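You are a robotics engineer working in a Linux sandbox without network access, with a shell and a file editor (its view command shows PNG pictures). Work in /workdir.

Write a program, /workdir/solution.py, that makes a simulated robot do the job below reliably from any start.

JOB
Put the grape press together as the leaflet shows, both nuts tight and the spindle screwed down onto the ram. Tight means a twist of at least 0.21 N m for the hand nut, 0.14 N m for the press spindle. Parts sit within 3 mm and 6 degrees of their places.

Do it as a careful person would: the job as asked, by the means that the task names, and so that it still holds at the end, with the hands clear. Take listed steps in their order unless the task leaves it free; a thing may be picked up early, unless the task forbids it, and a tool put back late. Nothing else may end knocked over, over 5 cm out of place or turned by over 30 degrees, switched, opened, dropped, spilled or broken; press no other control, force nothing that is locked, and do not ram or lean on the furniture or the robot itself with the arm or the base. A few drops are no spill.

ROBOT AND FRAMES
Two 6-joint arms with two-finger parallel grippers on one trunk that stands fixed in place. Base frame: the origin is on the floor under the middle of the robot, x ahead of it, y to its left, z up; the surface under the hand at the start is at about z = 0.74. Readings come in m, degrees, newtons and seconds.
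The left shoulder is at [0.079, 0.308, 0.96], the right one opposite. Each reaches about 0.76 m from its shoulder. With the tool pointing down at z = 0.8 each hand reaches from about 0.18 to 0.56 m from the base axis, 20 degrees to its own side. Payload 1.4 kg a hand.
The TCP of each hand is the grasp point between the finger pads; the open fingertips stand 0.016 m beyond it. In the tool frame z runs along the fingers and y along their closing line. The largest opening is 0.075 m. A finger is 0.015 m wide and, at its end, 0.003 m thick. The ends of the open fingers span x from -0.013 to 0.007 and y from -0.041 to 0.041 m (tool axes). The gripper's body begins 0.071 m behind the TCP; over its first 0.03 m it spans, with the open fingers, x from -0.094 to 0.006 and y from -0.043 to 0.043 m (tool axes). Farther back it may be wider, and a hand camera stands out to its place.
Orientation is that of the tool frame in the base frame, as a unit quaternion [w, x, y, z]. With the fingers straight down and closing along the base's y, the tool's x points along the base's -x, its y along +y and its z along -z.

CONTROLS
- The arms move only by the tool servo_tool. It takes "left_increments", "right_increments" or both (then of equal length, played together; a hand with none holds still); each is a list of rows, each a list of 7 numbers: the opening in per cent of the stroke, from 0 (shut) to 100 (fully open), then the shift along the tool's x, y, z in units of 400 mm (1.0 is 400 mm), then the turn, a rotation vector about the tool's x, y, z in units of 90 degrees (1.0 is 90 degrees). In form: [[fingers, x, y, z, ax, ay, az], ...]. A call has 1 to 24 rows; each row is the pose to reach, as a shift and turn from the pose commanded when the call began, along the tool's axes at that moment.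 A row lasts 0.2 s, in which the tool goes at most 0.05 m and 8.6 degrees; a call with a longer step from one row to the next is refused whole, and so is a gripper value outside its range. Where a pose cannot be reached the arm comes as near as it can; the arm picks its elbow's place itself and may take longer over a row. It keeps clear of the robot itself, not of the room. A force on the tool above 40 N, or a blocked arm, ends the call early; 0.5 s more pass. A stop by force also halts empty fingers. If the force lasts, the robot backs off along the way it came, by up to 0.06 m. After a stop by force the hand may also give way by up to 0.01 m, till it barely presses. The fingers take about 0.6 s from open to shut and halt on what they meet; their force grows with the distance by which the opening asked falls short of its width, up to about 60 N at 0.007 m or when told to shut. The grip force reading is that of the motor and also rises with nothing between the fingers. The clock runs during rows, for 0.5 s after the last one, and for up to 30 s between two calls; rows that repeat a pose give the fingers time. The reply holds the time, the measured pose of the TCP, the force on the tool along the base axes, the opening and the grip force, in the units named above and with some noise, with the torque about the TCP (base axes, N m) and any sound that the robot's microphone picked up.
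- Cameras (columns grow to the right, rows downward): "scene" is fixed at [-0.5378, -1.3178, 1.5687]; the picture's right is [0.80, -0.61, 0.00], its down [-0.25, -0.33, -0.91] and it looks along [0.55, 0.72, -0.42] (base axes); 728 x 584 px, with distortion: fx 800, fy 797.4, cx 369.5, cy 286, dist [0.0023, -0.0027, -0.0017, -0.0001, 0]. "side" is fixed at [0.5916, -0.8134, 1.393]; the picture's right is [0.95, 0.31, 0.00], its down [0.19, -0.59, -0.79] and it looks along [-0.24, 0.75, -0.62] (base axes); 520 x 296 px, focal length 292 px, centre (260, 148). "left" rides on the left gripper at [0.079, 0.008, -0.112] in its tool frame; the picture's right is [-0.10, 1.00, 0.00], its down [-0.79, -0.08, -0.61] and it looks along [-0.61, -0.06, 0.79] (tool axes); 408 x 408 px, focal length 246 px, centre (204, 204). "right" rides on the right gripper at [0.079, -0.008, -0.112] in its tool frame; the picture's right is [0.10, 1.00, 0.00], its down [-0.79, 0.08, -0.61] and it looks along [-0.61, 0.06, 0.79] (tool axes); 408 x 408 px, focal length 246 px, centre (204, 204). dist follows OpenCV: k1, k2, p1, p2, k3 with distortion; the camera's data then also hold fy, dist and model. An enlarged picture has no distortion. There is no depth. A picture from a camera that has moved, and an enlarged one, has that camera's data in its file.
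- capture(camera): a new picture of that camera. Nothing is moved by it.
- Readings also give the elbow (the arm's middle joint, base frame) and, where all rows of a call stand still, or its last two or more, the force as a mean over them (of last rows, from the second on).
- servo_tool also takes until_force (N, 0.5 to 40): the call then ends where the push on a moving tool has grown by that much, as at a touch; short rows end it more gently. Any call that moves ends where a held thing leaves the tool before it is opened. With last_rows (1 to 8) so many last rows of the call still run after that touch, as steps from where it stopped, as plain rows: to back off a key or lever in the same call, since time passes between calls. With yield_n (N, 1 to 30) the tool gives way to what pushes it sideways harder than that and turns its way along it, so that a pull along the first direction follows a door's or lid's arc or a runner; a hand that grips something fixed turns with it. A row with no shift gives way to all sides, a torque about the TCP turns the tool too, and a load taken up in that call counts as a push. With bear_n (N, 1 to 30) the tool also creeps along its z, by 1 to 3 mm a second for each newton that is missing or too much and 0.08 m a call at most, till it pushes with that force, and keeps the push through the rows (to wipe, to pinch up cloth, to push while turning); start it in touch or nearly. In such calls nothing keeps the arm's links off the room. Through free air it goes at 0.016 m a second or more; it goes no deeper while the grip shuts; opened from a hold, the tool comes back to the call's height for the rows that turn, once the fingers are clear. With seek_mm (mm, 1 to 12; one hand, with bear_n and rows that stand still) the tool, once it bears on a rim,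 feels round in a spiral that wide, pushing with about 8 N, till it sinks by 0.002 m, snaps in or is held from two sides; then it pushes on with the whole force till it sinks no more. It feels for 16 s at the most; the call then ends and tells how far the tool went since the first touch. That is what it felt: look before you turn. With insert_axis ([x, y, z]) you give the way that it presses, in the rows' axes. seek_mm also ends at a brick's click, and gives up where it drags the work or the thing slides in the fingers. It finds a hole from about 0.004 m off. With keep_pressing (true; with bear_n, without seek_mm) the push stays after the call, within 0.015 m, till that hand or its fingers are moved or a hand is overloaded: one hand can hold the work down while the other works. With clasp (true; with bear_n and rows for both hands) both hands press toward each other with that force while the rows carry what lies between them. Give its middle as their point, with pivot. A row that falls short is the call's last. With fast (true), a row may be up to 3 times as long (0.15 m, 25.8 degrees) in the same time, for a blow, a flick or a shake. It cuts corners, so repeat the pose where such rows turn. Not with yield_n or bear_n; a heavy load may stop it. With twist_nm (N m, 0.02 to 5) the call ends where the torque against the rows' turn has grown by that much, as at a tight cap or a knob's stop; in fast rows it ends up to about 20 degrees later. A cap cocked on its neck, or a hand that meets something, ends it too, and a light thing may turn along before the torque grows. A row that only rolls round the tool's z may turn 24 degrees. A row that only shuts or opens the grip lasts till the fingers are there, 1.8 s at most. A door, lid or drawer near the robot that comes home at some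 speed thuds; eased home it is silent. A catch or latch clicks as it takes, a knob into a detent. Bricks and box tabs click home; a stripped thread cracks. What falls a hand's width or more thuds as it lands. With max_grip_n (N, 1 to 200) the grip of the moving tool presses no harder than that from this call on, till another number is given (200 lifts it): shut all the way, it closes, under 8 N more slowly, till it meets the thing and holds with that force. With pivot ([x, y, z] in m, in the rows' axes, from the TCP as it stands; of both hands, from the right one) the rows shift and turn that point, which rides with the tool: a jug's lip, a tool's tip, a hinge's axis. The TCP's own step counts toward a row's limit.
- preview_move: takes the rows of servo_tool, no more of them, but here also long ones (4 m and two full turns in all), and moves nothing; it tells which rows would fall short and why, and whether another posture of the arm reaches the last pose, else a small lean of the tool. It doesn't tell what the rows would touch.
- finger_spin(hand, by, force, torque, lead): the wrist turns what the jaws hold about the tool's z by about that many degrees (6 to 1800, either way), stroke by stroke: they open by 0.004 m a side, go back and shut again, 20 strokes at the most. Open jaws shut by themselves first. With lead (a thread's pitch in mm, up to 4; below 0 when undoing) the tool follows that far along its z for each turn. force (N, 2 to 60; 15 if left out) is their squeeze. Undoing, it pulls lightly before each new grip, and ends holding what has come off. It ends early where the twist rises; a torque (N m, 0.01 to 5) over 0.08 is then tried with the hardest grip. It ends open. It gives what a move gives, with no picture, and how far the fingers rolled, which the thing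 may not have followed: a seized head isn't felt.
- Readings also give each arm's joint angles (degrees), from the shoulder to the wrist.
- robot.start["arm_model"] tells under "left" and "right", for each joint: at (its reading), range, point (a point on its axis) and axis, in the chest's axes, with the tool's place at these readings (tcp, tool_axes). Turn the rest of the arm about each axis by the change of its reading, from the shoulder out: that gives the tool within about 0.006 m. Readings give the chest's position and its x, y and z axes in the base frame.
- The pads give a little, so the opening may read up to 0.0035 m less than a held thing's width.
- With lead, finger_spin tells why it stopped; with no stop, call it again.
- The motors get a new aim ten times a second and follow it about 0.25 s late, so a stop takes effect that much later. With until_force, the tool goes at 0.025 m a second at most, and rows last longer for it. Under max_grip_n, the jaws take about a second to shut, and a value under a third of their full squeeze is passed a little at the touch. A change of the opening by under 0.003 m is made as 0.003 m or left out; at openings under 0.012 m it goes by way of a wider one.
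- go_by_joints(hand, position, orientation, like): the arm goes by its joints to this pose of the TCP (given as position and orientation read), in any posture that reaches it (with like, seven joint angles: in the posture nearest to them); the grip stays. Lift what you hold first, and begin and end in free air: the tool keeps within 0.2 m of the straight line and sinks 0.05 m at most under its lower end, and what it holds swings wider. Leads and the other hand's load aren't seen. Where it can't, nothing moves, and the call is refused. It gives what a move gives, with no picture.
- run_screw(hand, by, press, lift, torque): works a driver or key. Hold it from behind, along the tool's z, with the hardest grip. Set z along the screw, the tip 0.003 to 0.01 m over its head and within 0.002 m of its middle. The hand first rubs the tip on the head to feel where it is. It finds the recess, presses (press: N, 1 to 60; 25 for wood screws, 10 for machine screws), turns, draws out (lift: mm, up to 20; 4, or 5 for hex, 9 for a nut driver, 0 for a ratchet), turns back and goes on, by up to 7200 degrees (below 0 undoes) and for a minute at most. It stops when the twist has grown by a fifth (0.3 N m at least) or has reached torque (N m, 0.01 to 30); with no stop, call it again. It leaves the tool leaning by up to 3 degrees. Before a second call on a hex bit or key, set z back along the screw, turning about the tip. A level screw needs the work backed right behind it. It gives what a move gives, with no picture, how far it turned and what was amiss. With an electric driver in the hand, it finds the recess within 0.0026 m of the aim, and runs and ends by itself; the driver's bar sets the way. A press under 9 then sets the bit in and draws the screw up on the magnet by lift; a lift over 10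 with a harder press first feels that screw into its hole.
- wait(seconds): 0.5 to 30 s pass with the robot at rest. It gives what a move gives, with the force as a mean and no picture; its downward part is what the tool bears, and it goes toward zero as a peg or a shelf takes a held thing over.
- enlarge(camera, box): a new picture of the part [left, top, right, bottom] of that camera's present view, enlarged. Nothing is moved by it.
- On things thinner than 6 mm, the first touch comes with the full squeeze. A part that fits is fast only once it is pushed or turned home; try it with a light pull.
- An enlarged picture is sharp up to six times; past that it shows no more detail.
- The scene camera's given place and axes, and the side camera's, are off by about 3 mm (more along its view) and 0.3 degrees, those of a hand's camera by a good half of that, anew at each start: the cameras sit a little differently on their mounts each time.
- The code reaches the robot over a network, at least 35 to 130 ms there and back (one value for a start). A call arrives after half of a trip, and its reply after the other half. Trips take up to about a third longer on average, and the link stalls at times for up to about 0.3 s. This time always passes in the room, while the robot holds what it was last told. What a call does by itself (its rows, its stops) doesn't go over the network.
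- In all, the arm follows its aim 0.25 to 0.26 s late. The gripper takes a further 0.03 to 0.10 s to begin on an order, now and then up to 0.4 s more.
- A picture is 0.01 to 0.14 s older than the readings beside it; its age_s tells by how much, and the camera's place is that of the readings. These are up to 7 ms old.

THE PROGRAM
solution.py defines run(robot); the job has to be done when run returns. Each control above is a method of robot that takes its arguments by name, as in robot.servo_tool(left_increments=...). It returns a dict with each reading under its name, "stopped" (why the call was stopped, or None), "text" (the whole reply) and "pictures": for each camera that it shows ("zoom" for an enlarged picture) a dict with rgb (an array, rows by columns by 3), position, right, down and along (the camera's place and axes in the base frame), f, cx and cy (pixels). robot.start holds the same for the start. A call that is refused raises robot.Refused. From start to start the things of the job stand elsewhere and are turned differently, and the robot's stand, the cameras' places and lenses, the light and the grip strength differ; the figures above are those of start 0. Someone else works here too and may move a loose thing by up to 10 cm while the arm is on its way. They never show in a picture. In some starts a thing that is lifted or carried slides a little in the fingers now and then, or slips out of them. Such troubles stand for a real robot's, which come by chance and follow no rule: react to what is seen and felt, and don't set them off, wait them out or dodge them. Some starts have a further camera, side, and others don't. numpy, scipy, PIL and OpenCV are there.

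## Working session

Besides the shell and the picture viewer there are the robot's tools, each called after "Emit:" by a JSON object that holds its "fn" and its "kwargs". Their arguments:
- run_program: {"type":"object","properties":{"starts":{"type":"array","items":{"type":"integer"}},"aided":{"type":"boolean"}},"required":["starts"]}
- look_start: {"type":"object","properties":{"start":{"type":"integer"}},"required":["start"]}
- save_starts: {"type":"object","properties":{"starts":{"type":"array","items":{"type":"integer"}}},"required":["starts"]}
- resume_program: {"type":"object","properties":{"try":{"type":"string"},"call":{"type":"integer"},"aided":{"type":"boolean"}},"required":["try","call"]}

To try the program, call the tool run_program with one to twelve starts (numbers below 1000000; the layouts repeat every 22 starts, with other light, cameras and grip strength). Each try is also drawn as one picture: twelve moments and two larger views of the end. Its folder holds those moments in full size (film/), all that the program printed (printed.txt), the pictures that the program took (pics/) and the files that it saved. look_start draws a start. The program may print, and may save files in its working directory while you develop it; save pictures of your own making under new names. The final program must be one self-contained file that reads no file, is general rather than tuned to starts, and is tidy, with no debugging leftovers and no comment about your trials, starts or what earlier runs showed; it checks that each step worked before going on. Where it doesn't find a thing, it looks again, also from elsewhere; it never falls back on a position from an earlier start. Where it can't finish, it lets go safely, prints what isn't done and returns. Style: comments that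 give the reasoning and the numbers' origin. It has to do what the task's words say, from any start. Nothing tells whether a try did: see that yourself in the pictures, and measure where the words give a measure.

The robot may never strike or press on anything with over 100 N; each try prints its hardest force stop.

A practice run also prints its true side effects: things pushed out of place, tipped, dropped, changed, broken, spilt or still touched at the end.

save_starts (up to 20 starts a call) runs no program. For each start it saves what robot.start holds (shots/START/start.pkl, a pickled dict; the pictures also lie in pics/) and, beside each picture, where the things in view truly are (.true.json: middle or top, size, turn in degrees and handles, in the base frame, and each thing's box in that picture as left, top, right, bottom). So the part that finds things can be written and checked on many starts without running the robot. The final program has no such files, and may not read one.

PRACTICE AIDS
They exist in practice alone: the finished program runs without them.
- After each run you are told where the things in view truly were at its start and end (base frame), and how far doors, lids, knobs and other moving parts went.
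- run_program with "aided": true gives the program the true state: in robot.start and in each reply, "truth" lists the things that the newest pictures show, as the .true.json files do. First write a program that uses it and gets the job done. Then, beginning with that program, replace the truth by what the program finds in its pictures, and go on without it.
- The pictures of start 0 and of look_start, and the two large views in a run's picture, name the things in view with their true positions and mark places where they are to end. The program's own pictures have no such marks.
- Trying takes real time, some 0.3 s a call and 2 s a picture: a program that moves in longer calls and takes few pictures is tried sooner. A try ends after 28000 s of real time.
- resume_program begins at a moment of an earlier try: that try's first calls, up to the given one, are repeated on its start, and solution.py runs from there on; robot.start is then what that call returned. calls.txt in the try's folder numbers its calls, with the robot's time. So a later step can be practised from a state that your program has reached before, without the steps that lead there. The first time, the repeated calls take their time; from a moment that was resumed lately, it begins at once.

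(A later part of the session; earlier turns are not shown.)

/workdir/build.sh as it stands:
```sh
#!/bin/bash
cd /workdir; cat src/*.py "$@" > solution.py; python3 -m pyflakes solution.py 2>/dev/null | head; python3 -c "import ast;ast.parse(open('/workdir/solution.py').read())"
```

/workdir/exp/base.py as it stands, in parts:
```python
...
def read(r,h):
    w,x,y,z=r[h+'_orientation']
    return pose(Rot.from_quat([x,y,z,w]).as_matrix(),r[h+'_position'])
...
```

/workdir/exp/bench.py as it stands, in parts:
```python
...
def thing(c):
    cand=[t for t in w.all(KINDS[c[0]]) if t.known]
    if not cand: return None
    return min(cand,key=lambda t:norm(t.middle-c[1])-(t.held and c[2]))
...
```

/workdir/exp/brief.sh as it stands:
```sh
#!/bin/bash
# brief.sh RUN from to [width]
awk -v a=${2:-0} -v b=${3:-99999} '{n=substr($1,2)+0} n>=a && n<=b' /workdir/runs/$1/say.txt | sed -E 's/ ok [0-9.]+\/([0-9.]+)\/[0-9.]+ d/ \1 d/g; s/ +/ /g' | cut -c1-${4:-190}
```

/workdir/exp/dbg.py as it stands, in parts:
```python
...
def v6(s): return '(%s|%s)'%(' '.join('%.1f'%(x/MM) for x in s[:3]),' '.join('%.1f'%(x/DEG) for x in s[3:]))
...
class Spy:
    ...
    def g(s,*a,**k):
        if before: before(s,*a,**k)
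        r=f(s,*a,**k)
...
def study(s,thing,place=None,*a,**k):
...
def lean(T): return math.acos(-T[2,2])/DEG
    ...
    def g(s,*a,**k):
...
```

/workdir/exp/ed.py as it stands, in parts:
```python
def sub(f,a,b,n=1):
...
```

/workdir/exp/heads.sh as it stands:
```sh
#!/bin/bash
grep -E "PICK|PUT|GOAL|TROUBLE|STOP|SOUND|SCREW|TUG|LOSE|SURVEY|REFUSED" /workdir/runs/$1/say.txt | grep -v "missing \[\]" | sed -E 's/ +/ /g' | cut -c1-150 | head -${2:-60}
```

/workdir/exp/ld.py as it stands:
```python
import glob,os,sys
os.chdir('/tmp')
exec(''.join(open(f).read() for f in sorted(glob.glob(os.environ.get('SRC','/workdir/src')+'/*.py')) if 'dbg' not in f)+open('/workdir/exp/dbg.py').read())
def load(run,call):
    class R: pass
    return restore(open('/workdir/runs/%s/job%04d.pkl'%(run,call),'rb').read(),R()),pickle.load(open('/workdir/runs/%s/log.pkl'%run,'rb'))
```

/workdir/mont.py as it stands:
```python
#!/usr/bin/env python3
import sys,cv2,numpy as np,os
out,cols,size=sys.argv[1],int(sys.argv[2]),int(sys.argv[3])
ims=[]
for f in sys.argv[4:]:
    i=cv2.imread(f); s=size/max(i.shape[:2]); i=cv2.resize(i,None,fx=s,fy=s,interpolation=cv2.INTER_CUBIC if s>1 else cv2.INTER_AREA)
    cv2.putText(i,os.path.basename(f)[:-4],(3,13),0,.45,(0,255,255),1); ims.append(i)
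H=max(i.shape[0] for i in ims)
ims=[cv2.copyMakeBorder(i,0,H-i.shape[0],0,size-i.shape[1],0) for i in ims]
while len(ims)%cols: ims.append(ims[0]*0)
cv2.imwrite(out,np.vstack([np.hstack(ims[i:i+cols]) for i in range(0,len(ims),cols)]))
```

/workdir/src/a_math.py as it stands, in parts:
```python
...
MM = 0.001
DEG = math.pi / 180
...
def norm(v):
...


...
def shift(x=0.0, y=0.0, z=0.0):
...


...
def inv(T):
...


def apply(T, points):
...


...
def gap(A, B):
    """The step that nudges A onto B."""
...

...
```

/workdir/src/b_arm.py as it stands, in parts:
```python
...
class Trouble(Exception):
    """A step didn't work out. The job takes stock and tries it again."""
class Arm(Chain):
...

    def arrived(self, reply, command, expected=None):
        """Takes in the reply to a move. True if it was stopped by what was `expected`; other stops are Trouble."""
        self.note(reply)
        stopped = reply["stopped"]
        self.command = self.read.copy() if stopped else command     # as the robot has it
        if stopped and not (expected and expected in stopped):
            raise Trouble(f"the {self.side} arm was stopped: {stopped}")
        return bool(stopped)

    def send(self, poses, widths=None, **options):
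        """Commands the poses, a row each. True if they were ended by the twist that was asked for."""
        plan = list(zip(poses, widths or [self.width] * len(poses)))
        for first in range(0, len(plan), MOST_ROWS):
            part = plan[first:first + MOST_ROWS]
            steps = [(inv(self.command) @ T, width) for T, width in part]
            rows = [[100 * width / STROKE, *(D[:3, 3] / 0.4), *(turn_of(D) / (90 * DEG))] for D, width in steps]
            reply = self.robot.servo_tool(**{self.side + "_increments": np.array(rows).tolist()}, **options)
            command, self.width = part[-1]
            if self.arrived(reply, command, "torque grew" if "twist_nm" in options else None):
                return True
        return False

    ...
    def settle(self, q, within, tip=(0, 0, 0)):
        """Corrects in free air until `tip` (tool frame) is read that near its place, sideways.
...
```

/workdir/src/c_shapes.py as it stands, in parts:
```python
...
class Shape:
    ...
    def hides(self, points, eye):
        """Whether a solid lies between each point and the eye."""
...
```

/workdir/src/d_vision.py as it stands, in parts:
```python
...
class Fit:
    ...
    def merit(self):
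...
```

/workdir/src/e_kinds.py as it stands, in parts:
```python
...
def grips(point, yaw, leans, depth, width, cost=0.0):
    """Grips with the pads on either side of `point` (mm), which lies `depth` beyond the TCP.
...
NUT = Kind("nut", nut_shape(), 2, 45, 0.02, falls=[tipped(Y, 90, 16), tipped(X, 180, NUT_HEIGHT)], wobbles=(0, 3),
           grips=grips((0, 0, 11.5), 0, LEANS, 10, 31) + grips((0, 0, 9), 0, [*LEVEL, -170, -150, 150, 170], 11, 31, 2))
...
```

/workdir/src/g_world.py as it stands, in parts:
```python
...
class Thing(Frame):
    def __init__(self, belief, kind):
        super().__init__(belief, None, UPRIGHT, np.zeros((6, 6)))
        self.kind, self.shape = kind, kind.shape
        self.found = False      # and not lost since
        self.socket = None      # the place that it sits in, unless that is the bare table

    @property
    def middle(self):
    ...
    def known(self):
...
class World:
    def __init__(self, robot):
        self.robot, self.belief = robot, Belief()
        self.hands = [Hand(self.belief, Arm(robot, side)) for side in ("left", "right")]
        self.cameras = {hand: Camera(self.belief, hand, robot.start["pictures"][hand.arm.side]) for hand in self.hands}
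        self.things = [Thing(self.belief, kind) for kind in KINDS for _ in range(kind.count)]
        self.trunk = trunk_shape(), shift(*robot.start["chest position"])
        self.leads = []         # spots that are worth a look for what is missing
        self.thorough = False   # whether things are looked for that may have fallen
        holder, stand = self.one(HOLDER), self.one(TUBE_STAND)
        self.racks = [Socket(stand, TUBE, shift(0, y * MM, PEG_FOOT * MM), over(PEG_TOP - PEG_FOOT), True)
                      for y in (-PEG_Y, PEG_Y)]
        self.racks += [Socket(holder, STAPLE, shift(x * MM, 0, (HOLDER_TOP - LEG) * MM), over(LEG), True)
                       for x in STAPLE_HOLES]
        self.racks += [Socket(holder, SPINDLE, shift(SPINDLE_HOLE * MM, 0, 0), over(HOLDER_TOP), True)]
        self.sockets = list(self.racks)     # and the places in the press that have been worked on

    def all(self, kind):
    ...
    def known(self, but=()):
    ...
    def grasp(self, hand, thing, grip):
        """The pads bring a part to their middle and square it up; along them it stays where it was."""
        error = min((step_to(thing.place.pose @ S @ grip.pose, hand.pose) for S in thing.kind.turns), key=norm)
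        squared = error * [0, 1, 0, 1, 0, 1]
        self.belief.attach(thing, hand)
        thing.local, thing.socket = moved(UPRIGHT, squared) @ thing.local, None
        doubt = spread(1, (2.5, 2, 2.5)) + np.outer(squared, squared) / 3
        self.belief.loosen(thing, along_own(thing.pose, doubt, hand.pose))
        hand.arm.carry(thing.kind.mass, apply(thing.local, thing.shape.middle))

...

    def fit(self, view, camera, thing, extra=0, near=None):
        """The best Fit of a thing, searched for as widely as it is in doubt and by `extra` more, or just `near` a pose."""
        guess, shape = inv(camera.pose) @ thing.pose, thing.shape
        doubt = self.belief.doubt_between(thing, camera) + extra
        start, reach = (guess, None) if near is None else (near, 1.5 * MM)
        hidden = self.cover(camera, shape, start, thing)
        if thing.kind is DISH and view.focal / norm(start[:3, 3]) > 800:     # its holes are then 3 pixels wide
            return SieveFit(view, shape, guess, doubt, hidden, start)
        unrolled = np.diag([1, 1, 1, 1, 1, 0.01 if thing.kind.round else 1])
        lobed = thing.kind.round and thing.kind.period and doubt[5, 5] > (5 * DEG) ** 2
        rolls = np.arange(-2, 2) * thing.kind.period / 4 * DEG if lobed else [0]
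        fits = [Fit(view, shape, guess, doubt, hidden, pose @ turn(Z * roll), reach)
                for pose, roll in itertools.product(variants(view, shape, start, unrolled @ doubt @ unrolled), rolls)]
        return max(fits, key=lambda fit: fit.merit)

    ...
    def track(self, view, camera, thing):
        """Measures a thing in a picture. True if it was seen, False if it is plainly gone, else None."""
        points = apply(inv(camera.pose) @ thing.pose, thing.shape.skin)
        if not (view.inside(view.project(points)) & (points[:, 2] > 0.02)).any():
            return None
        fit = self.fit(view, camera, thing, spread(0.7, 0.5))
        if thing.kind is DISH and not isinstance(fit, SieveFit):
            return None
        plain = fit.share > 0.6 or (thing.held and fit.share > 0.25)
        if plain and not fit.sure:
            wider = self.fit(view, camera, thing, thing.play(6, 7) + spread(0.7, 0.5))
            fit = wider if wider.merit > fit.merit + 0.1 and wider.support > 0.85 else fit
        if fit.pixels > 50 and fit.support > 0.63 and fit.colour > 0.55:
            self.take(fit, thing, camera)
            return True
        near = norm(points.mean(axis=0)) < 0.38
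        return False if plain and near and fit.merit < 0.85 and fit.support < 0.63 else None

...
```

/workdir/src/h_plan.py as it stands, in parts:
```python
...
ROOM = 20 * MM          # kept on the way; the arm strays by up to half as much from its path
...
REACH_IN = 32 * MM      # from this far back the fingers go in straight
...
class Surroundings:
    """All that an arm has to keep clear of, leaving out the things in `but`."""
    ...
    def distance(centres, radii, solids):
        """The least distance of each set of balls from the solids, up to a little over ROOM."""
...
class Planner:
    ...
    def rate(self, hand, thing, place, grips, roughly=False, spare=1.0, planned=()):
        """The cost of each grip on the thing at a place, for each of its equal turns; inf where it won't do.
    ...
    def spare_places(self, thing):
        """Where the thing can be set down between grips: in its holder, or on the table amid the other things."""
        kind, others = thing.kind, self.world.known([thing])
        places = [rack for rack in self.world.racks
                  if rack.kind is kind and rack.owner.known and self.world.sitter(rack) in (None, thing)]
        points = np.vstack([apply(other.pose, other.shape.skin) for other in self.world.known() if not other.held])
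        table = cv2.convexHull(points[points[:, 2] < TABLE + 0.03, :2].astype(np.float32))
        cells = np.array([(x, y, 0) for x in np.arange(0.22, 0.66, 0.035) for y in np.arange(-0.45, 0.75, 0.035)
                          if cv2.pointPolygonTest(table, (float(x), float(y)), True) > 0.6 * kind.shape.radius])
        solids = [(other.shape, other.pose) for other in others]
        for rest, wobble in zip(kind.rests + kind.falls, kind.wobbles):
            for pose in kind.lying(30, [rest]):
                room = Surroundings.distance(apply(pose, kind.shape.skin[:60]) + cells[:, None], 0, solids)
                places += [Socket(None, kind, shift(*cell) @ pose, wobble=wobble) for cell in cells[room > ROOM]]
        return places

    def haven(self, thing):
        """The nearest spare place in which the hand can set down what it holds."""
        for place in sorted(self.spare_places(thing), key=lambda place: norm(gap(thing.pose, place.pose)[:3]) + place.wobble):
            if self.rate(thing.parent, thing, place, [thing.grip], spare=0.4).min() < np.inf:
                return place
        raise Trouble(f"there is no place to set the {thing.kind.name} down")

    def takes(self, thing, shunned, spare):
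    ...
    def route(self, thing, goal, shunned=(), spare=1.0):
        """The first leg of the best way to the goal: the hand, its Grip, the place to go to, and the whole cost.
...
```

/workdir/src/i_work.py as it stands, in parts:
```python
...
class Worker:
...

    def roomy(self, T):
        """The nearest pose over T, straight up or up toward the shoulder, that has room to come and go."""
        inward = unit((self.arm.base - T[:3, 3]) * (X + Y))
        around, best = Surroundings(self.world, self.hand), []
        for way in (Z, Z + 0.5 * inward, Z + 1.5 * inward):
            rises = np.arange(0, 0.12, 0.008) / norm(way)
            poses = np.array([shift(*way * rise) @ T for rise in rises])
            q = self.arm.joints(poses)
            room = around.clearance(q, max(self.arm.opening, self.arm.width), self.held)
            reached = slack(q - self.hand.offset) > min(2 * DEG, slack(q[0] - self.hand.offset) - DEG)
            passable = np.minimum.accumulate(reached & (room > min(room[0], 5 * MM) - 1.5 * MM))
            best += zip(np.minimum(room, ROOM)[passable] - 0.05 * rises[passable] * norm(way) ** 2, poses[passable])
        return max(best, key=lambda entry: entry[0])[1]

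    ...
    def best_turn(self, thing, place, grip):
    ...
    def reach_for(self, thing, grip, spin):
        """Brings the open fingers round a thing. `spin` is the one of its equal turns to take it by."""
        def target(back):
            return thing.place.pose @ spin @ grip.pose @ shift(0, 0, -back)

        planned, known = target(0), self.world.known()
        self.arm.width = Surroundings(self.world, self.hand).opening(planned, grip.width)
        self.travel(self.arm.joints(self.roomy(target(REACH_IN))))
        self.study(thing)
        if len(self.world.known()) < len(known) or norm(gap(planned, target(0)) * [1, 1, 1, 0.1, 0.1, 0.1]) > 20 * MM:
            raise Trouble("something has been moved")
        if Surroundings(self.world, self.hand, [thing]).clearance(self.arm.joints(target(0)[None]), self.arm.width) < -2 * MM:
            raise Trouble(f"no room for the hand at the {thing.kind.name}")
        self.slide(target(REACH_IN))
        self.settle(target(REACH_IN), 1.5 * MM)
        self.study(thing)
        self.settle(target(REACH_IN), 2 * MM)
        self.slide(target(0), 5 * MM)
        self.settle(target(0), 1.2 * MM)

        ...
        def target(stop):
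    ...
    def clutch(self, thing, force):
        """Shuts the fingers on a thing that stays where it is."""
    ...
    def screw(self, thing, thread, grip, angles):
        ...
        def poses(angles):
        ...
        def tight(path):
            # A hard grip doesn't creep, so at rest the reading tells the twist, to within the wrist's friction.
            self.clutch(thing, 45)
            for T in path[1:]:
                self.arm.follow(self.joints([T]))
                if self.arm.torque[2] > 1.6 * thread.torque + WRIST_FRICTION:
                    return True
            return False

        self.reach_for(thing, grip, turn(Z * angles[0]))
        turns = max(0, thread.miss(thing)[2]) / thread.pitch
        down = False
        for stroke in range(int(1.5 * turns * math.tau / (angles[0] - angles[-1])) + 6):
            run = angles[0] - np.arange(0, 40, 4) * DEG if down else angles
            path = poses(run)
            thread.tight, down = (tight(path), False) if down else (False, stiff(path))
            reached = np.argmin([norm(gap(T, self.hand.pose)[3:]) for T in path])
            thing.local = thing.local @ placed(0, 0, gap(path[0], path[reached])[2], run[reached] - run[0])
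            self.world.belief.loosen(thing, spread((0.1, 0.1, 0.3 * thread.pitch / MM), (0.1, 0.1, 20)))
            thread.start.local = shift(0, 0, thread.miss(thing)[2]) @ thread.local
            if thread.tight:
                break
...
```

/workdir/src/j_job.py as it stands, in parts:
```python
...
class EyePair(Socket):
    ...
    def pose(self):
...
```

View /workdir/mine/m.png

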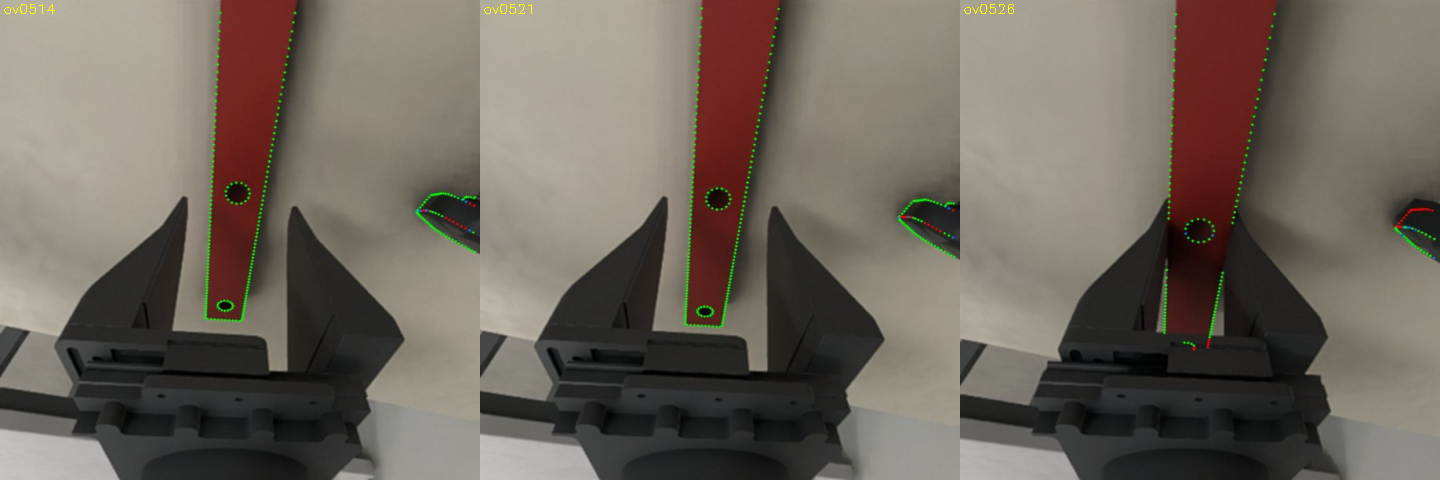

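```bash
cd /workdir && python3 mont.py mine/m.png 2 440 runs/025_start2/ov1120.jpg runs/025_start2/ov1122.jpg
```

```text
(no output)
```

View /workdir/mine/m.png

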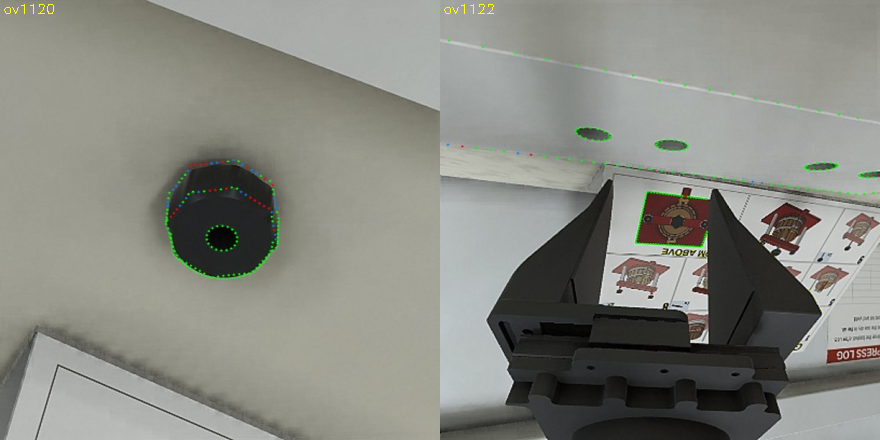

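```bash
cd /workdir && cp -r src old/src025 && cat exp/ed.py && cat > /tmp/e.py <<'E'
exec(open('/workdir/exp/ed.py').read())
# A
sub('i','''            # A hard grip doesn't creep, so at rest the reading tells the twist, to within the wrist's friction.
            self.clutch(thing, 45)
''','''            # A grip of several times that doesn't creep, so at rest the reading tells the twist, to within the wrist's friction.
            self.clutch(thing, 6.7 * thread.torque / thing.kind.grips[0].width)
''')
sub('i','np.arange(0, 40, 4) * DEG if down','np.arange(0, 40, 2.5) * DEG if down')
# B
sub('b','''    def arrived(self, reply, command, expected=None):
        """Takes in the reply to a move. True if it was stopped by what was `expected`; other stops are Trouble."""''',
'''    def arrived(self, reply, command, expected=()):
        """Takes in the reply to a move. True if it was stopped for an `expected` reason; other stops are Trouble."""''')
sub('b','if stopped and not (expected and expected in stopped):','if stopped and not any(reason in stopped for reason in expected):')
sub('b','''"""Commands the poses, a row each. True if they were ended by the twist that was asked for."""''',
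'''"""Commands the poses, a row each. With twist_nm: True if a knob stood fast, so that the twist grew or the pads slipped."""''')
sub('b','''"torque grew" if "twist_nm" in options else None''','''("torque grew", "left the tool") if "twist_nm" in options else ()''')
# C
sub('g','''        self.socket = None      # the place that it sits in, unless that is the bare table
''','''        self.socket = None      # the place that it sits in, unless that is the bare table
        self.home = None        # the place that it was last taken from
''')
sub('g','''        self.thorough = False ''','''        self.trodden = []       # points on which things have stood, so the table is there
        self.thorough = False ''')
sub('g','''        squared = error * [0, 1, 0, 1, 0, 1]
''','''        squared = error * [0, 1, 0, 1, 0, 1]
        thing.home = thing.socket or thing.place
        self.trodden.append(apply(thing.pose, thing.shape.skin))
''')
sub('h','''in its holder, or on the table amid the other things."""''','''in its holder, or on the table amid the things' places."""''')
sub('h','''points = np.vstack([apply(other.pose, other.shape.skin) for other in self.world.known() if not other.held])''',
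'''points = np.vstack(self.world.trodden + [apply(other.pose, other.shape.skin) for other in self.world.known() if not other.held])''')
sub('h','''        return places

    def haven''','''        if thing.held and not thing.home.owner and Surroundings.distance(apply(thing.home.pose, kind.shape.skin), 0, solids) > 0:
            places.append(thing.home)
        return places

    def haven''')
sub('h','''        """The nearest spare place in which the hand can set down what it holds."""
        for place in sorted(self.spare_places(thing), key=lambda place: norm(gap(thing.pose, place.pose)[:3]) + place.wobble):
            if self.rate(thing.parent, thing, place, [thing.grip], spare=0.4).min() < np.inf:
                return place
        raise Trouble(f"there is no place to set the {thing.kind.name} down")
''','''        """The nearest spare place in which the hand can set down what it holds, else the one that it came from."""
        places = sorted(self.spare_places(thing), key=lambda place: norm(gap(thing.pose, place.pose)[:3]) + place.wobble)
        return next((place for place in places if self.rate(thing.parent, thing, place, [thing.grip], spare=0.4).min() < np.inf),
                    thing.home)
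''')
# D
sub('g','''    def fit(self, view, camera, thing, extra=0, near=None):''','''    def in_sight(self, hand, tool, thing):
        """Whether, from this pose of the tool, the things round about leave most of a thing free to be seen."""
        points, eye = apply(thing.pose, thing.shape.skin[:30]), (tool @ self.cameras[hand].local)[:3, 3]
        hidden = np.zeros(len(points), bool)
        for other in self.known():
            if other.root is not thing.root and norm(other.middle - eye) < norm(thing.middle - eye) + other.shape.extent:
                hidden |= other.shape.hides(apply(inv(other.pose), points), apply(inv(other.pose), eye))
        return hidden.mean() < 0.3

    def fit(self, view, camera, thing, extra=0, near=None):''')
sub('i','''    def roomy(self, T):
        """The nearest pose over T, straight up or up toward the shoulder, that has room to come and go."""''',
'''    def roomy(self, T, thing=None):
        """The nearest pose over T, straight up or up toward the shoulder, with room to come and go and the thing in sight."""''')
sub('i','''            best += zip(np.minimum(room, ROOM)[passable] - 0.05 * rises[passable] * norm(way) ** 2, poses[passable])
''','''            merit = np.minimum(room, ROOM) - 0.05 * rises * norm(way) ** 2
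            merit += [ROOM * (not thing or self.world.in_sight(self.hand, pose, thing)) for pose in poses]
            best += zip(merit[passable], poses[passable])
''')
sub('i','''self.roomy(target(REACH_IN))))''','''self.roomy(target(REACH_IN), thing)))''')
sub('i','''        self.study(thing)
        self.settle(target(REACH_IN), 2 * MM)''','''        # Where the thing is hidden from here, the things that hide it tell where it is.
        (self.study if self.world.in_sight(self.hand, self.hand.pose, thing) else self.glance)(thing)
        self.settle(target(REACH_IN), 2 * MM)''')
# E
sub('g','if fit.pixels > 50 and fit.support > 0.63 and fit.colour > 0.55:','if fit.pixels > 50 and fit.support > 0.63 and fit.colour > (0.3 if fit.support > 0.9 else 0.55):')
E
python3 /tmp/e.py && ./build.sh exp/dbg.py && export OMP_NUM_THREADS=1 OPENBLAS_NUM_THREADS=1 && cat > /tmp/d1.py <<'E'
exec(open('/workdir/exp/ld.py').read())
import glob
f=sorted(glob.glob('/workdir/runs/025_start2/job*.pkl')); print(f[-12:])
job,L=load('025_start2',1025) if 0 else load('025_start2',int([x for x in f if int(x[-8:-4])<=1035][-1][-8:-4]))
w=job.world; w.trodden=[]
nut=[t for t in w.all(NUT) if not t.socket][0]; print(nut.known,nut.middle)
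goal=[g for g in job.steps[6] if not g.tight][0].start
hand,grip,place,c=job.planner.route(nut,goal); wk=job.workers[hand]
spin=wk.best_turn(nut,nut.place,grip); T=nut.place.pose@spin@grip.pose@shift(0,0,-REACH_IN)
t0=time.time(); R=wk.roomy(T,nut); print(time.time()-t0,c,lean(T),v6(gap(T,R)),w.in_sight(hand,T,nut),w.in_sight(hand,R,nut))
E
python3 /tmp/d1.py
```

```text
def sub(f,a,b,n=1):
    f=f if '/' in f else __import__('glob').glob('/workdir/src/%s_*.py'%f)[0]
    s=open(f).read(); assert s.count(a)>=1,(f,a); open(f,'w').write(s.replace(a,b) if n==0 else s.replace(a,b,n))
def cut(f,a,b,new):
    f=f if '/' in f else __import__('glob').glob('/workdir/src/%s_*.py'%f)[0]
    s=open(f).read(); i=s.index(a); j=s.index(b,i) if b else len(s); open(f,'w').write(s[:i]+new+s[j:])
['/workdir/runs/025_start2/job0783.pkl', '/workdir/runs/025_start2/job0837.pkl', '/workdir/runs/025_start2/job1033.pkl', '/workdir/runs/025_start2/job1045.pkl', '/workdir/runs/025_start2/job1053.pkl', '/workdir/runs/025_start2/job1061.pkl', '/workdir/runs/025_start2/job1075.pkl', '/workdir/runs/025_start2/job1084.pkl', '/workdir/runs/025_start2/job1092.pkl', '/workdir/runs/025_start2/job1100.pkl', '/workdir/runs/025_start2/job1108.pkl', '/workdir/runs/025_start2/job1116.pkl']
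True [ 0.7 -0.   0.7]
0.05407452583312988 2.323833602981235 49.82889040227006 (0.0 0.0 40.0|0.0 0.0 0.0) False True
```

Emit:
{"fn": "run_program", "kwargs": {"starts": [4,7,8,10], "aided": true}}

```text
start 4: the program ran to its end; ended at 1552 s after 1078 calls; force stops 0; side effects: none; picture: runs/026_start4/film.png
truly, at the start (base frame, m): press pan middle [0.357, 0.02, 0.825], turned -108.0 degrees; strainer dish middle [0.324, 0.305, 0.748], turned -84.0 degrees; basket half middle [0.539, 0.243, 0.782], turned 87.0 degrees; basket half middle [0.59, 0.38, 0.782], turned 93.0 degrees; brass staple middle [0.526, 0.157, 0.759], turned 179.0 degrees; spacer tube middle [0.31, 0.445, 0.812], turned -78.0 degrees; brass staple middle [0.52, -0.02, 0.759], turned -127.0 degrees; spacer tube middle [0.378, 0.46, 0.812], turned -78.0 degrees; press ram middle [0.414, -0.223, 0.79], turned -75.0 degrees; crossbar middle [0.415, -0.429, 0.751], turned 101.0 degrees; hand nut middle [0.63, -0.288, 0.749], turned 136.0 degrees; hand nut middle [0.284, -0.296, 0.749], turned -114.0 degrees; press spindle middle [0.64, 0.043, 0.757], turned 91.0 degrees; spacer holder middle [0.344, 0.452, 0.765], turned -78.0 degrees; press parts holder middle [0.545, -0.22, 0.76], turned -90.0 degrees
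truly, at the end (base frame, m): press pan middle [0.357, 0.02, 0.825], turned -108.0 degrees; strainer dish middle [0.37, 0.016, 0.761], turned -112.0 degrees; basket half middle [0.38, 0.046, 0.795], turned 72.0 degrees; basket half middle [0.361, -0.016, 0.795], turned -107.0 degrees; brass staple middle [0.444, -0.008, 0.828], turned -105.0 degrees; spacer tube middle [0.4, 0.112, 0.809], turned -143.0 degrees; brass staple middle [0.297, 0.039, 0.828], turned -105.0 degrees; spacer tube middle [0.34, -0.08, 0.809], turned -128.0 degrees; press ram middle [0.371, 0.016, 0.806], turned -44.0 degrees; crossbar middle [0.37, 0.015, 0.877], turned -108.0 degrees; hand nut middle [0.34, -0.079, 0.897], turned -179.0 degrees; hand nut middle [0.4, 0.111, 0.897], turned -99.0 degrees; press spindle middle [0.37, 0.015, 0.897], turned 27.0 degrees; spacer holder middle [0.344, 0.452, 0.765], turned -78.0 degrees
T344 the ram isn't seen where it should be
T520 something holds the right arm up
The press is put together, with the nuts and the spindle tight.
calls 1078 real 1865 cpu 219 sim 1552

start 7: the program ran to its end; ended at 1131 s after 1343 calls; force stops 0; side effects: none; picture: runs/026_start7/film.png
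truly, at the start (base frame, m): press pan middle [0.341, 0.064, 0.825], turned 9.0 degrees; strainer dish middle [0.274, 0.295, 0.748], turned -171.0 degrees; basket half middle [0.46, 0.282, 0.782], turned -112.0 degrees; basket half middle [0.274, 0.531, 0.782], turned -91.0 degrees; brass staple middle [0.537, -0.021, 0.759], turned 38.0 degrees; spacer tube middle [0.255, 0.416, 0.812], turned -97.0 degrees; brass staple middle [0.409, -0.343, 0.759], turned 150.0 degrees; spacer tube middle [0.324, 0.407, 0.812], turned -97.0 degrees; press ram middle [0.387, -0.181, 0.79], turned 106.0 degrees; crossbar middle [0.251, -0.251, 0.751], turned -71.0 degrees; hand nut middle [0.352, -0.391, 0.749], turned 44.0 degrees; hand nut middle [0.395, -0.464, 0.749], turned 103.0 degrees; press spindle middle [0.56, -0.283, 0.757], turned -130.0 degrees; spacer holder middle [0.289, 0.412, 0.765], turned -97.0 degrees; press parts holder middle [0.495, -0.22, 0.76], turned -90.0 degrees
truly, at the end (base frame, m): press pan middle [0.341, 0.065, 0.825], turned 9.0 degrees; strainer dish middle [0.34, 0.078, 0.761], turned -27.0 degrees; basket half middle [0.309, 0.076, 0.795], turned -179.0 degrees; basket half middle [0.374, 0.083, 0.795], turned 4.0 degrees; brass staple middle [0.537, -0.022, 0.759], turned 37.0 degrees; spacer tube middle [0.255, 0.416, 0.812], turned -97.0 degrees; brass staple middle [0.351, -0.004, 0.827], turned 60.0 degrees; spacer tube middle [0.324, 0.407, 0.812], turned -97.0 degrees; press ram middle [0.387, -0.181, 0.79], turned 106.0 degrees; crossbar middle [0.251, -0.251, 0.751], turned -71.0 degrees; hand nut middle [0.352, -0.391, 0.749], turned 44.0 degrees; hand nut middle [0.395, -0.464, 0.749], turned 103.0 degrees; press spindle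 middle [0.56, -0.283, 0.757], turned -130.0 degrees; spacer holder middle [0.289, 0.412, 0.765], turned -97.0 degrees
T390 the staple doesn't go down into its place
T508 the staple doesn't go down into its place
T631 the staple doesn't go down into its place
T739 the staple doesn't go down into its place
T769 something holds the right arm up
T854 something holds the right arm up
T979 the staple doesn't go down into its place
T1106 the staple doesn't go down into its place
T1205 the staple doesn't go down into its place
T1325 the staple doesn't go down into its place
Not done: staple, ram, spacer tube, crossbar, nut, spindle, because the staple doesn't go down into its place.
calls 1343 real 1442 cpu 192 sim 1131

start 8: the program ran to its end; ended at 1667 s after 1177 calls; force stops 0; side effects: none; picture: runs/026_start8/film.png
truly, at the start (base frame, m): press pan middle [0.462, 0.179, 0.825], turned -90.0 degrees; strainer dish middle [0.262, 0.335, 0.748], turned -80.0 degrees; basket half middle [0.504, 0.391, 0.782], turned -99.0 degrees; basket half middle [0.339, 0.651, 0.782], turned 84.0 degrees; brass staple middle [0.455, 0.013, 0.759], turned -66.0 degrees; spacer tube middle [0.313, 0.501, 0.812], turned -77.0 degrees; brass staple middle [0.463, -0.317, 0.759], turned 85.0 degrees; spacer tube middle [0.381, 0.516, 0.812], turned -77.0 degrees; press ram middle [0.273, 0.106, 0.79], turned 124.0 degrees; crossbar middle [0.258, -0.185, 0.751], turned -92.0 degrees; hand nut middle [0.2, -0.065, 0.749], turned -13.0 degrees; hand nut middle [0.458, -0.357, 0.749], turned 92.0 degrees; press spindle middle [0.379, -0.057, 0.757], turned 33.0 degrees; spacer holder middle [0.347, 0.509, 0.765], turned -77.0 degrees; press parts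 holder middle [0.495, -0.12, 0.76], turned -90.0 degrees
truly, at the end (base frame, m): press pan middle [0.462, 0.179, 0.825], turned -90.0 degrees; strainer dish middle [0.476, 0.179, 0.761], turned -37.0 degrees; basket half middle [0.477, 0.212, 0.795], turned 89.0 degrees; basket half middle [0.475, 0.148, 0.795], turned -90.0 degrees; brass staple middle [0.553, 0.179, 0.828], turned -94.0 degrees; spacer tube middle [0.476, 0.079, 0.809], turned -109.0 degrees; brass staple middle [0.399, 0.181, 0.828], turned 86.0 degrees; spacer tube middle [0.476, 0.278, 0.809], turned -111.0 degrees; press ram middle [0.477, 0.179, 0.806], turned 120.0 degrees; crossbar middle [0.476, 0.18, 0.877], turned -90.0 degrees; hand nut middle [0.476, 0.279, 0.897], turned -138.0 degrees; hand nut middle [0.476, 0.079, 0.897], turned 139.0 degrees; press spindle middle [0.476, 0.18, 0.897], turned 86.0 degrees; spacer holder middle [0.346, 0.509, 0.765], turned -77.0 degrees
T53 something holds the left arm up
T292 the staple isn't seen where it should be
T357 something holds the right arm up
The press is put together, with the nuts and the spindle tight.
calls 1177 real 1918 cpu 191 sim 1667

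start 10: the program ran to its end; ended at 1470 s after 1024 calls; force stops 0; side effects: none; picture: runs/026_start10/film.png
truly, at the start (base frame, m): press pan middle [0.394, 0.1, 0.825], turned 165.0 degrees; strainer dish middle [0.277, 0.342, 0.748], turned -86.0 degrees; basket half middle [0.492, 0.305, 0.782], turned 98.0 degrees; basket half middle [0.62, 0.46, 0.782], turned 93.0 degrees; brass staple middle [0.38, -0.283, 0.759], turned -160.0 degrees; spacer tube middle [0.28, 0.461, 0.812], turned -76.0 degrees; brass staple middle [0.589, -0.264, 0.759], turned 14.0 degrees; spacer tube middle [0.348, 0.478, 0.812], turned -76.0 degrees; press ram middle [0.332, -0.2, 0.79], turned 11.0 degrees; crossbar middle [0.222, -0.181, 0.751], turned 91.0 degrees; hand nut middle [0.379, -0.365, 0.749], turned -125.0 degrees; hand nut middle [0.214, -0.349, 0.749], turned 160.0 degrees; press spindle middle [0.434, -0.236, 0.757], turned -86.0 degrees; spacer holder middle [0.314, 0.469, 0.765], turned -76.0 degrees; press parts holder middle [0.495, -0.17, 0.76], turned -90.0 degrees
truly, at the end (base frame, m): press pan middle [0.394, 0.1, 0.825], turned 165.0 degrees; strainer dish middle [0.389, 0.086, 0.761], turned -56.0 degrees; basket half middle [0.421, 0.079, 0.795], turned -15.0 degrees; basket half middle [0.358, 0.095, 0.795], turned 165.0 degrees; brass staple middle [0.409, 0.162, 0.828], turned -11.0 degrees; spacer tube middle [0.294, 0.112, 0.809], turned -140.0 degrees; brass staple middle [0.37, 0.014, 0.828], turned 169.0 degrees; spacer tube middle [0.486, 0.061, 0.809], turned -135.0 degrees; press ram middle [0.39, 0.087, 0.806], turned 38.0 degrees; crossbar middle [0.389, 0.087, 0.877], turned 165.0 degrees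; hand nut middle [0.487, 0.061, 0.897], turned -100.0 degrees; hand nut middle [0.293, 0.112, 0.897], turned -34.0 degrees; press spindle middle [0.389, 0.087, 0.897], turned 36.0 degrees; spacer holder middle [0.314, 0.469, 0.765], turned -76.0 degrees
T284 something holds the right arm up
The press is put together, with the nuts and the spindle tight.
calls 1024 real 1783 cpu 180 sim 1470
```

```bash
cd /workdir; exp/heads.sh 026_start7 30; exp/brief.sh 026_start7 262 312 190 | grep -v settle | head -30
```

```text
[61] GOAL strainer dish
[62] PICK left strainer dish at [273.3 291.5 748.5] cost 0.0 t=138
[79] PUT left strainer dish pan [331.6 72.4 752.4] t=156
[105] GOAL basket half
[105] PICK left basket half at [281.7 526.5 782.4] cost 0.8 t=180
[120] PUT left basket half pan [331.6 72.4 752.6] t=195
[165] GOAL basket half
[165] PICK left basket half at [459.1 271.5 781.8] cost 0.9 t=239
[179] PUT left basket half pan [331.7 72.8 752.6] t=254
[223] GOAL staple
[224] PICK right staple at [ 389.4 -352.5 758.8] cost 0.0 t=297
[240] PUT right staple pan [342.5 -10.5 808.8] t=312
[266] GOAL staple
[266] PICK right staple at [526.3 -33.9 758.2] cost 1.7 t=337
[280] PUT right staple pan [322.9 141.1 808.6] t=351
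[390] TROUBLE the staple doesn't go down into its place
[393] GOAL staple
[393] PUT right staple pan [323.1 140.9 808.7] t=437
[508] TROUBLE the staple doesn't go down into its place
[511] GOAL staple
[511] PUT right staple pan [325. 142.1 808.8] t=522
[631] TROUBLE the staple doesn't go down into its place
[634] GOAL staple
[634] PUT right staple pan [327.4 142.7 808.9] t=611
[739] TROUBLE the staple doesn't go down into its place
[742] GOAL staple
[742] PUT right staple pan [328.9 143.3 808.9] t=689
[769] TROUBLE something holds the right arm up
[772] GOAL staple
[772] PUT right staple pan [328.8 143.4 809. ] t=710
[265] study pan 0.91 d1.5, stap 0.98 d0.4, z:pan 0.83 d0.1, z:stap 1.00 d0.7 miss(0.9 0.1 -0.4|-0.2 0.2 0.3) err[ 0.9 -1.6 -1.8] t0
[266] GOAL staple
[266] SURVEY missing []
[266] PICK right staple at [526.3 -33.9 758.2] cost 1.7 t=337
[268] travel 2 (-1.3 -1.3 0.7|0.2 0.2 0.1)
[270] study stap 0.98 d2.1, z:stap 0.99 d0.4 tilt0
[273] study stap 0.99 d0.1, z:stap 0.98 d0.2 tilt0
[280] study stap 1.00 d0.2, z:stap 1.00 d0.1 tilt2
[280] held (-0.5 0.8 0.0|1.7 -0.6 -1.1) open 10.9 tilt 19
[280] PUT right staple pan [322.9 141.1 808.6] t=351
[282] travel 2 (0.8 0.2 -11.5|-1.2 0.8 0.2)
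[284] study pan 0.83 d4.0, stap 0.98 d0.1, z:pan 0.65 d0.0, z:stap 1.00 d0.1 miss(-0.8 -4.8 36.7|-0.4 1.8 -0.3) err[-2.6 -1.5 1.3] t1
[288] study pan 0.86 d1.0, stap 0.97 d0.0, z:pan 0.71 d0.0, z:stap 0.99 d0.0 miss(1.2 -1.5 31.5|-0.1 0.4 -0.1) err[-2.6 -2.1 1.1] t1
[291] creep [0. 0. 8.] 3 lag -0.4 (-0.1 0.1 -0.4|0.0 -0.1 0.1)
[293] study pan 0.89 d0.3, stap 0.97 d0.1, z:pan no 0.03/0.68/0.44 d0.0, z:stap 0.98 d0.0 miss(0.3 0.9 24.2|-0.1 0.1 -0.2) err[-2.1 -2.1 0.9] t1
[296] creep [ 0. 0. 10.8] 2 lag 9.8 (0.9 -0.2 9.8|0.3 -0.1 -0.0)
[296] lower False (1.0 -0.1 24.0|0.3 -0.1 -0.0)
[300] study pan 0.88 d0.7, stap 0.96 d0.0, z:pan no 0.03/0.71/0.44 d0.0, z:stap 0.99 d0.0 miss(-1.0 0.6 32.6|-0.0 0.1 0.2) err[-1.8 -2.3 1.2] t1
[303] creep [0. 0. 8.] 3 lag -0.1 (-0.5 0.2 -0.1|-0.1 -0.1 0.2)
[305] study pan 0.86 d0.3, stap 0.97 d0.0, z:pan 0.65 d0.0, z:stap 0.99 d0.0 miss(0.2 0.8 25.1|-0.1 0.0 0.3) err[-2.1 -2.2 0.7] t1
[309] creep [ 0. 0. 10.8] 2 lag 9.8 (0.5 1.0 9.8|0.1 -0.5 0.1)
[309] lower False (0.6 1.0 24.0|0.1 -0.5 0.1)
```

```bash
cd /workdir && python3 mont.py mine/m.png 3 520 runs/026_start7/ov0283.jpg runs/026_start7/ov0284.jpg runs/026_start7/ov0292.jpg runs/026_start7/ov0293.jpg runs/026_start7/ov0328.jpg runs/026_start7/ov0329.jpg 2>&1 | tail -1; ls runs/026_start7/ov03[1-3]* | tr '\n' ' ' | sed 's/runs.026_start7.//g'; exp/brief.sh 026_start7 310 392 190 | grep -E "study|lower" | sed -E 's/.*(miss.*)/\1/' | head -40
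```

```text
AttributeError: 'NoneType' object has no attribute 'shape'
ov0312.jpg ov0313.jpg ov0317.jpg ov0318.jpg ov0325.jpg ov0326.jpg ov0330.jpg ov0331.jpg ov0339.jpg miss(1.6 1.1 35.2|-0.1 -0.1 0.2) err[-2.3 -2.2 0.8] t1
miss(1.7 1.5 26.7|0.0 0.0 -0.2) err[-2.4 -1.8 0.3] t1
[322] lower False (-0.8 0.8 23.9|0.2 -0.1 -0.0)
miss(-2.4 0.4 30.7|-0.2 0.3 0.3) err[-2.8 -2.1 1.4] t1
miss(-0.5 1.0 24.3|-0.1 -0.0 0.4) err[-1.8 -1.7 0.9] t1
[336] lower False (-0.0 0.3 24.1|0.3 -0.3 0.0)
miss(0.1 0.9 33.7|-0.1 0.1 0.0) err[-2.3 -2.3 1.3] t1
miss(-1.6 0.9 24.6|-0.2 0.5 0.3) err[-2.4 -2.3 1.2] t1
[349] lower False (0.7 1.7 24.6|0.8 -0.5 -0.0)
miss(1.1 0.8 34.5|0.2 -0.2 0.1) err[-2.3 -1.8 1.1] t1
miss(0.8 -0.2 24.0|-0.1 0.0 0.0) err[-2.9 -1.6 0.6] t1
[362] lower False (0.3 1.2 23.8|0.5 -0.4 0.0)
miss(1.7 -0.9 31.5|-0.4 0.5 -0.1) err[-2.6 -1.3 1.1] t1
miss(4.0 0.4 25.6|-0.1 -0.0 0.1) err[-2.9 -1.9 0.2] t1
[380] lower False (0.5 0.3 22.4|0.4 -0.3 0.0)
miss(-4.4 -2.4 32.0|-0.3 0.5 -0.3) err[-3.1 -1.3 0.6] t1
```

View /workdir/mine/m.png

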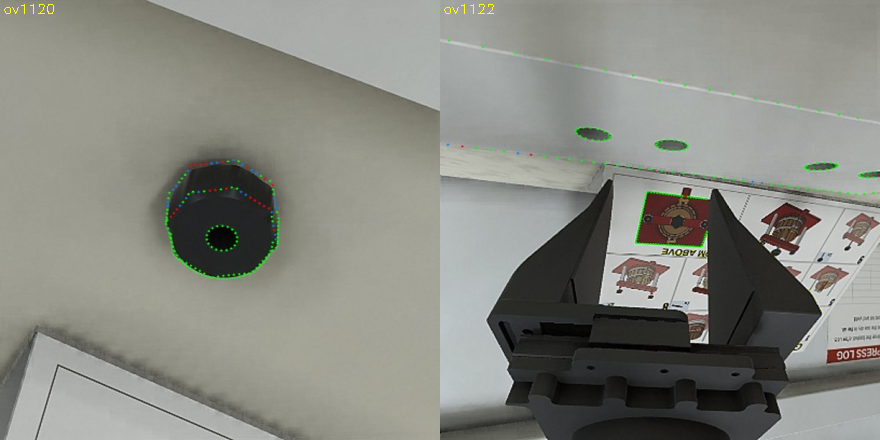

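```bash
cd /workdir && sed -i '1a import os,sys; sys.argv=sys.argv[:4]+[f for f in sys.argv[4:] if os.path.exists(f)]' mont.py && python3 mont.py mine/m.png 2 640 runs/026_start7/ov0292.jpg runs/026_start7/ov0293.jpg runs/026_start7/ov0264.jpg runs/026_start7/ov0265.jpg
```

```text
(no output)
```

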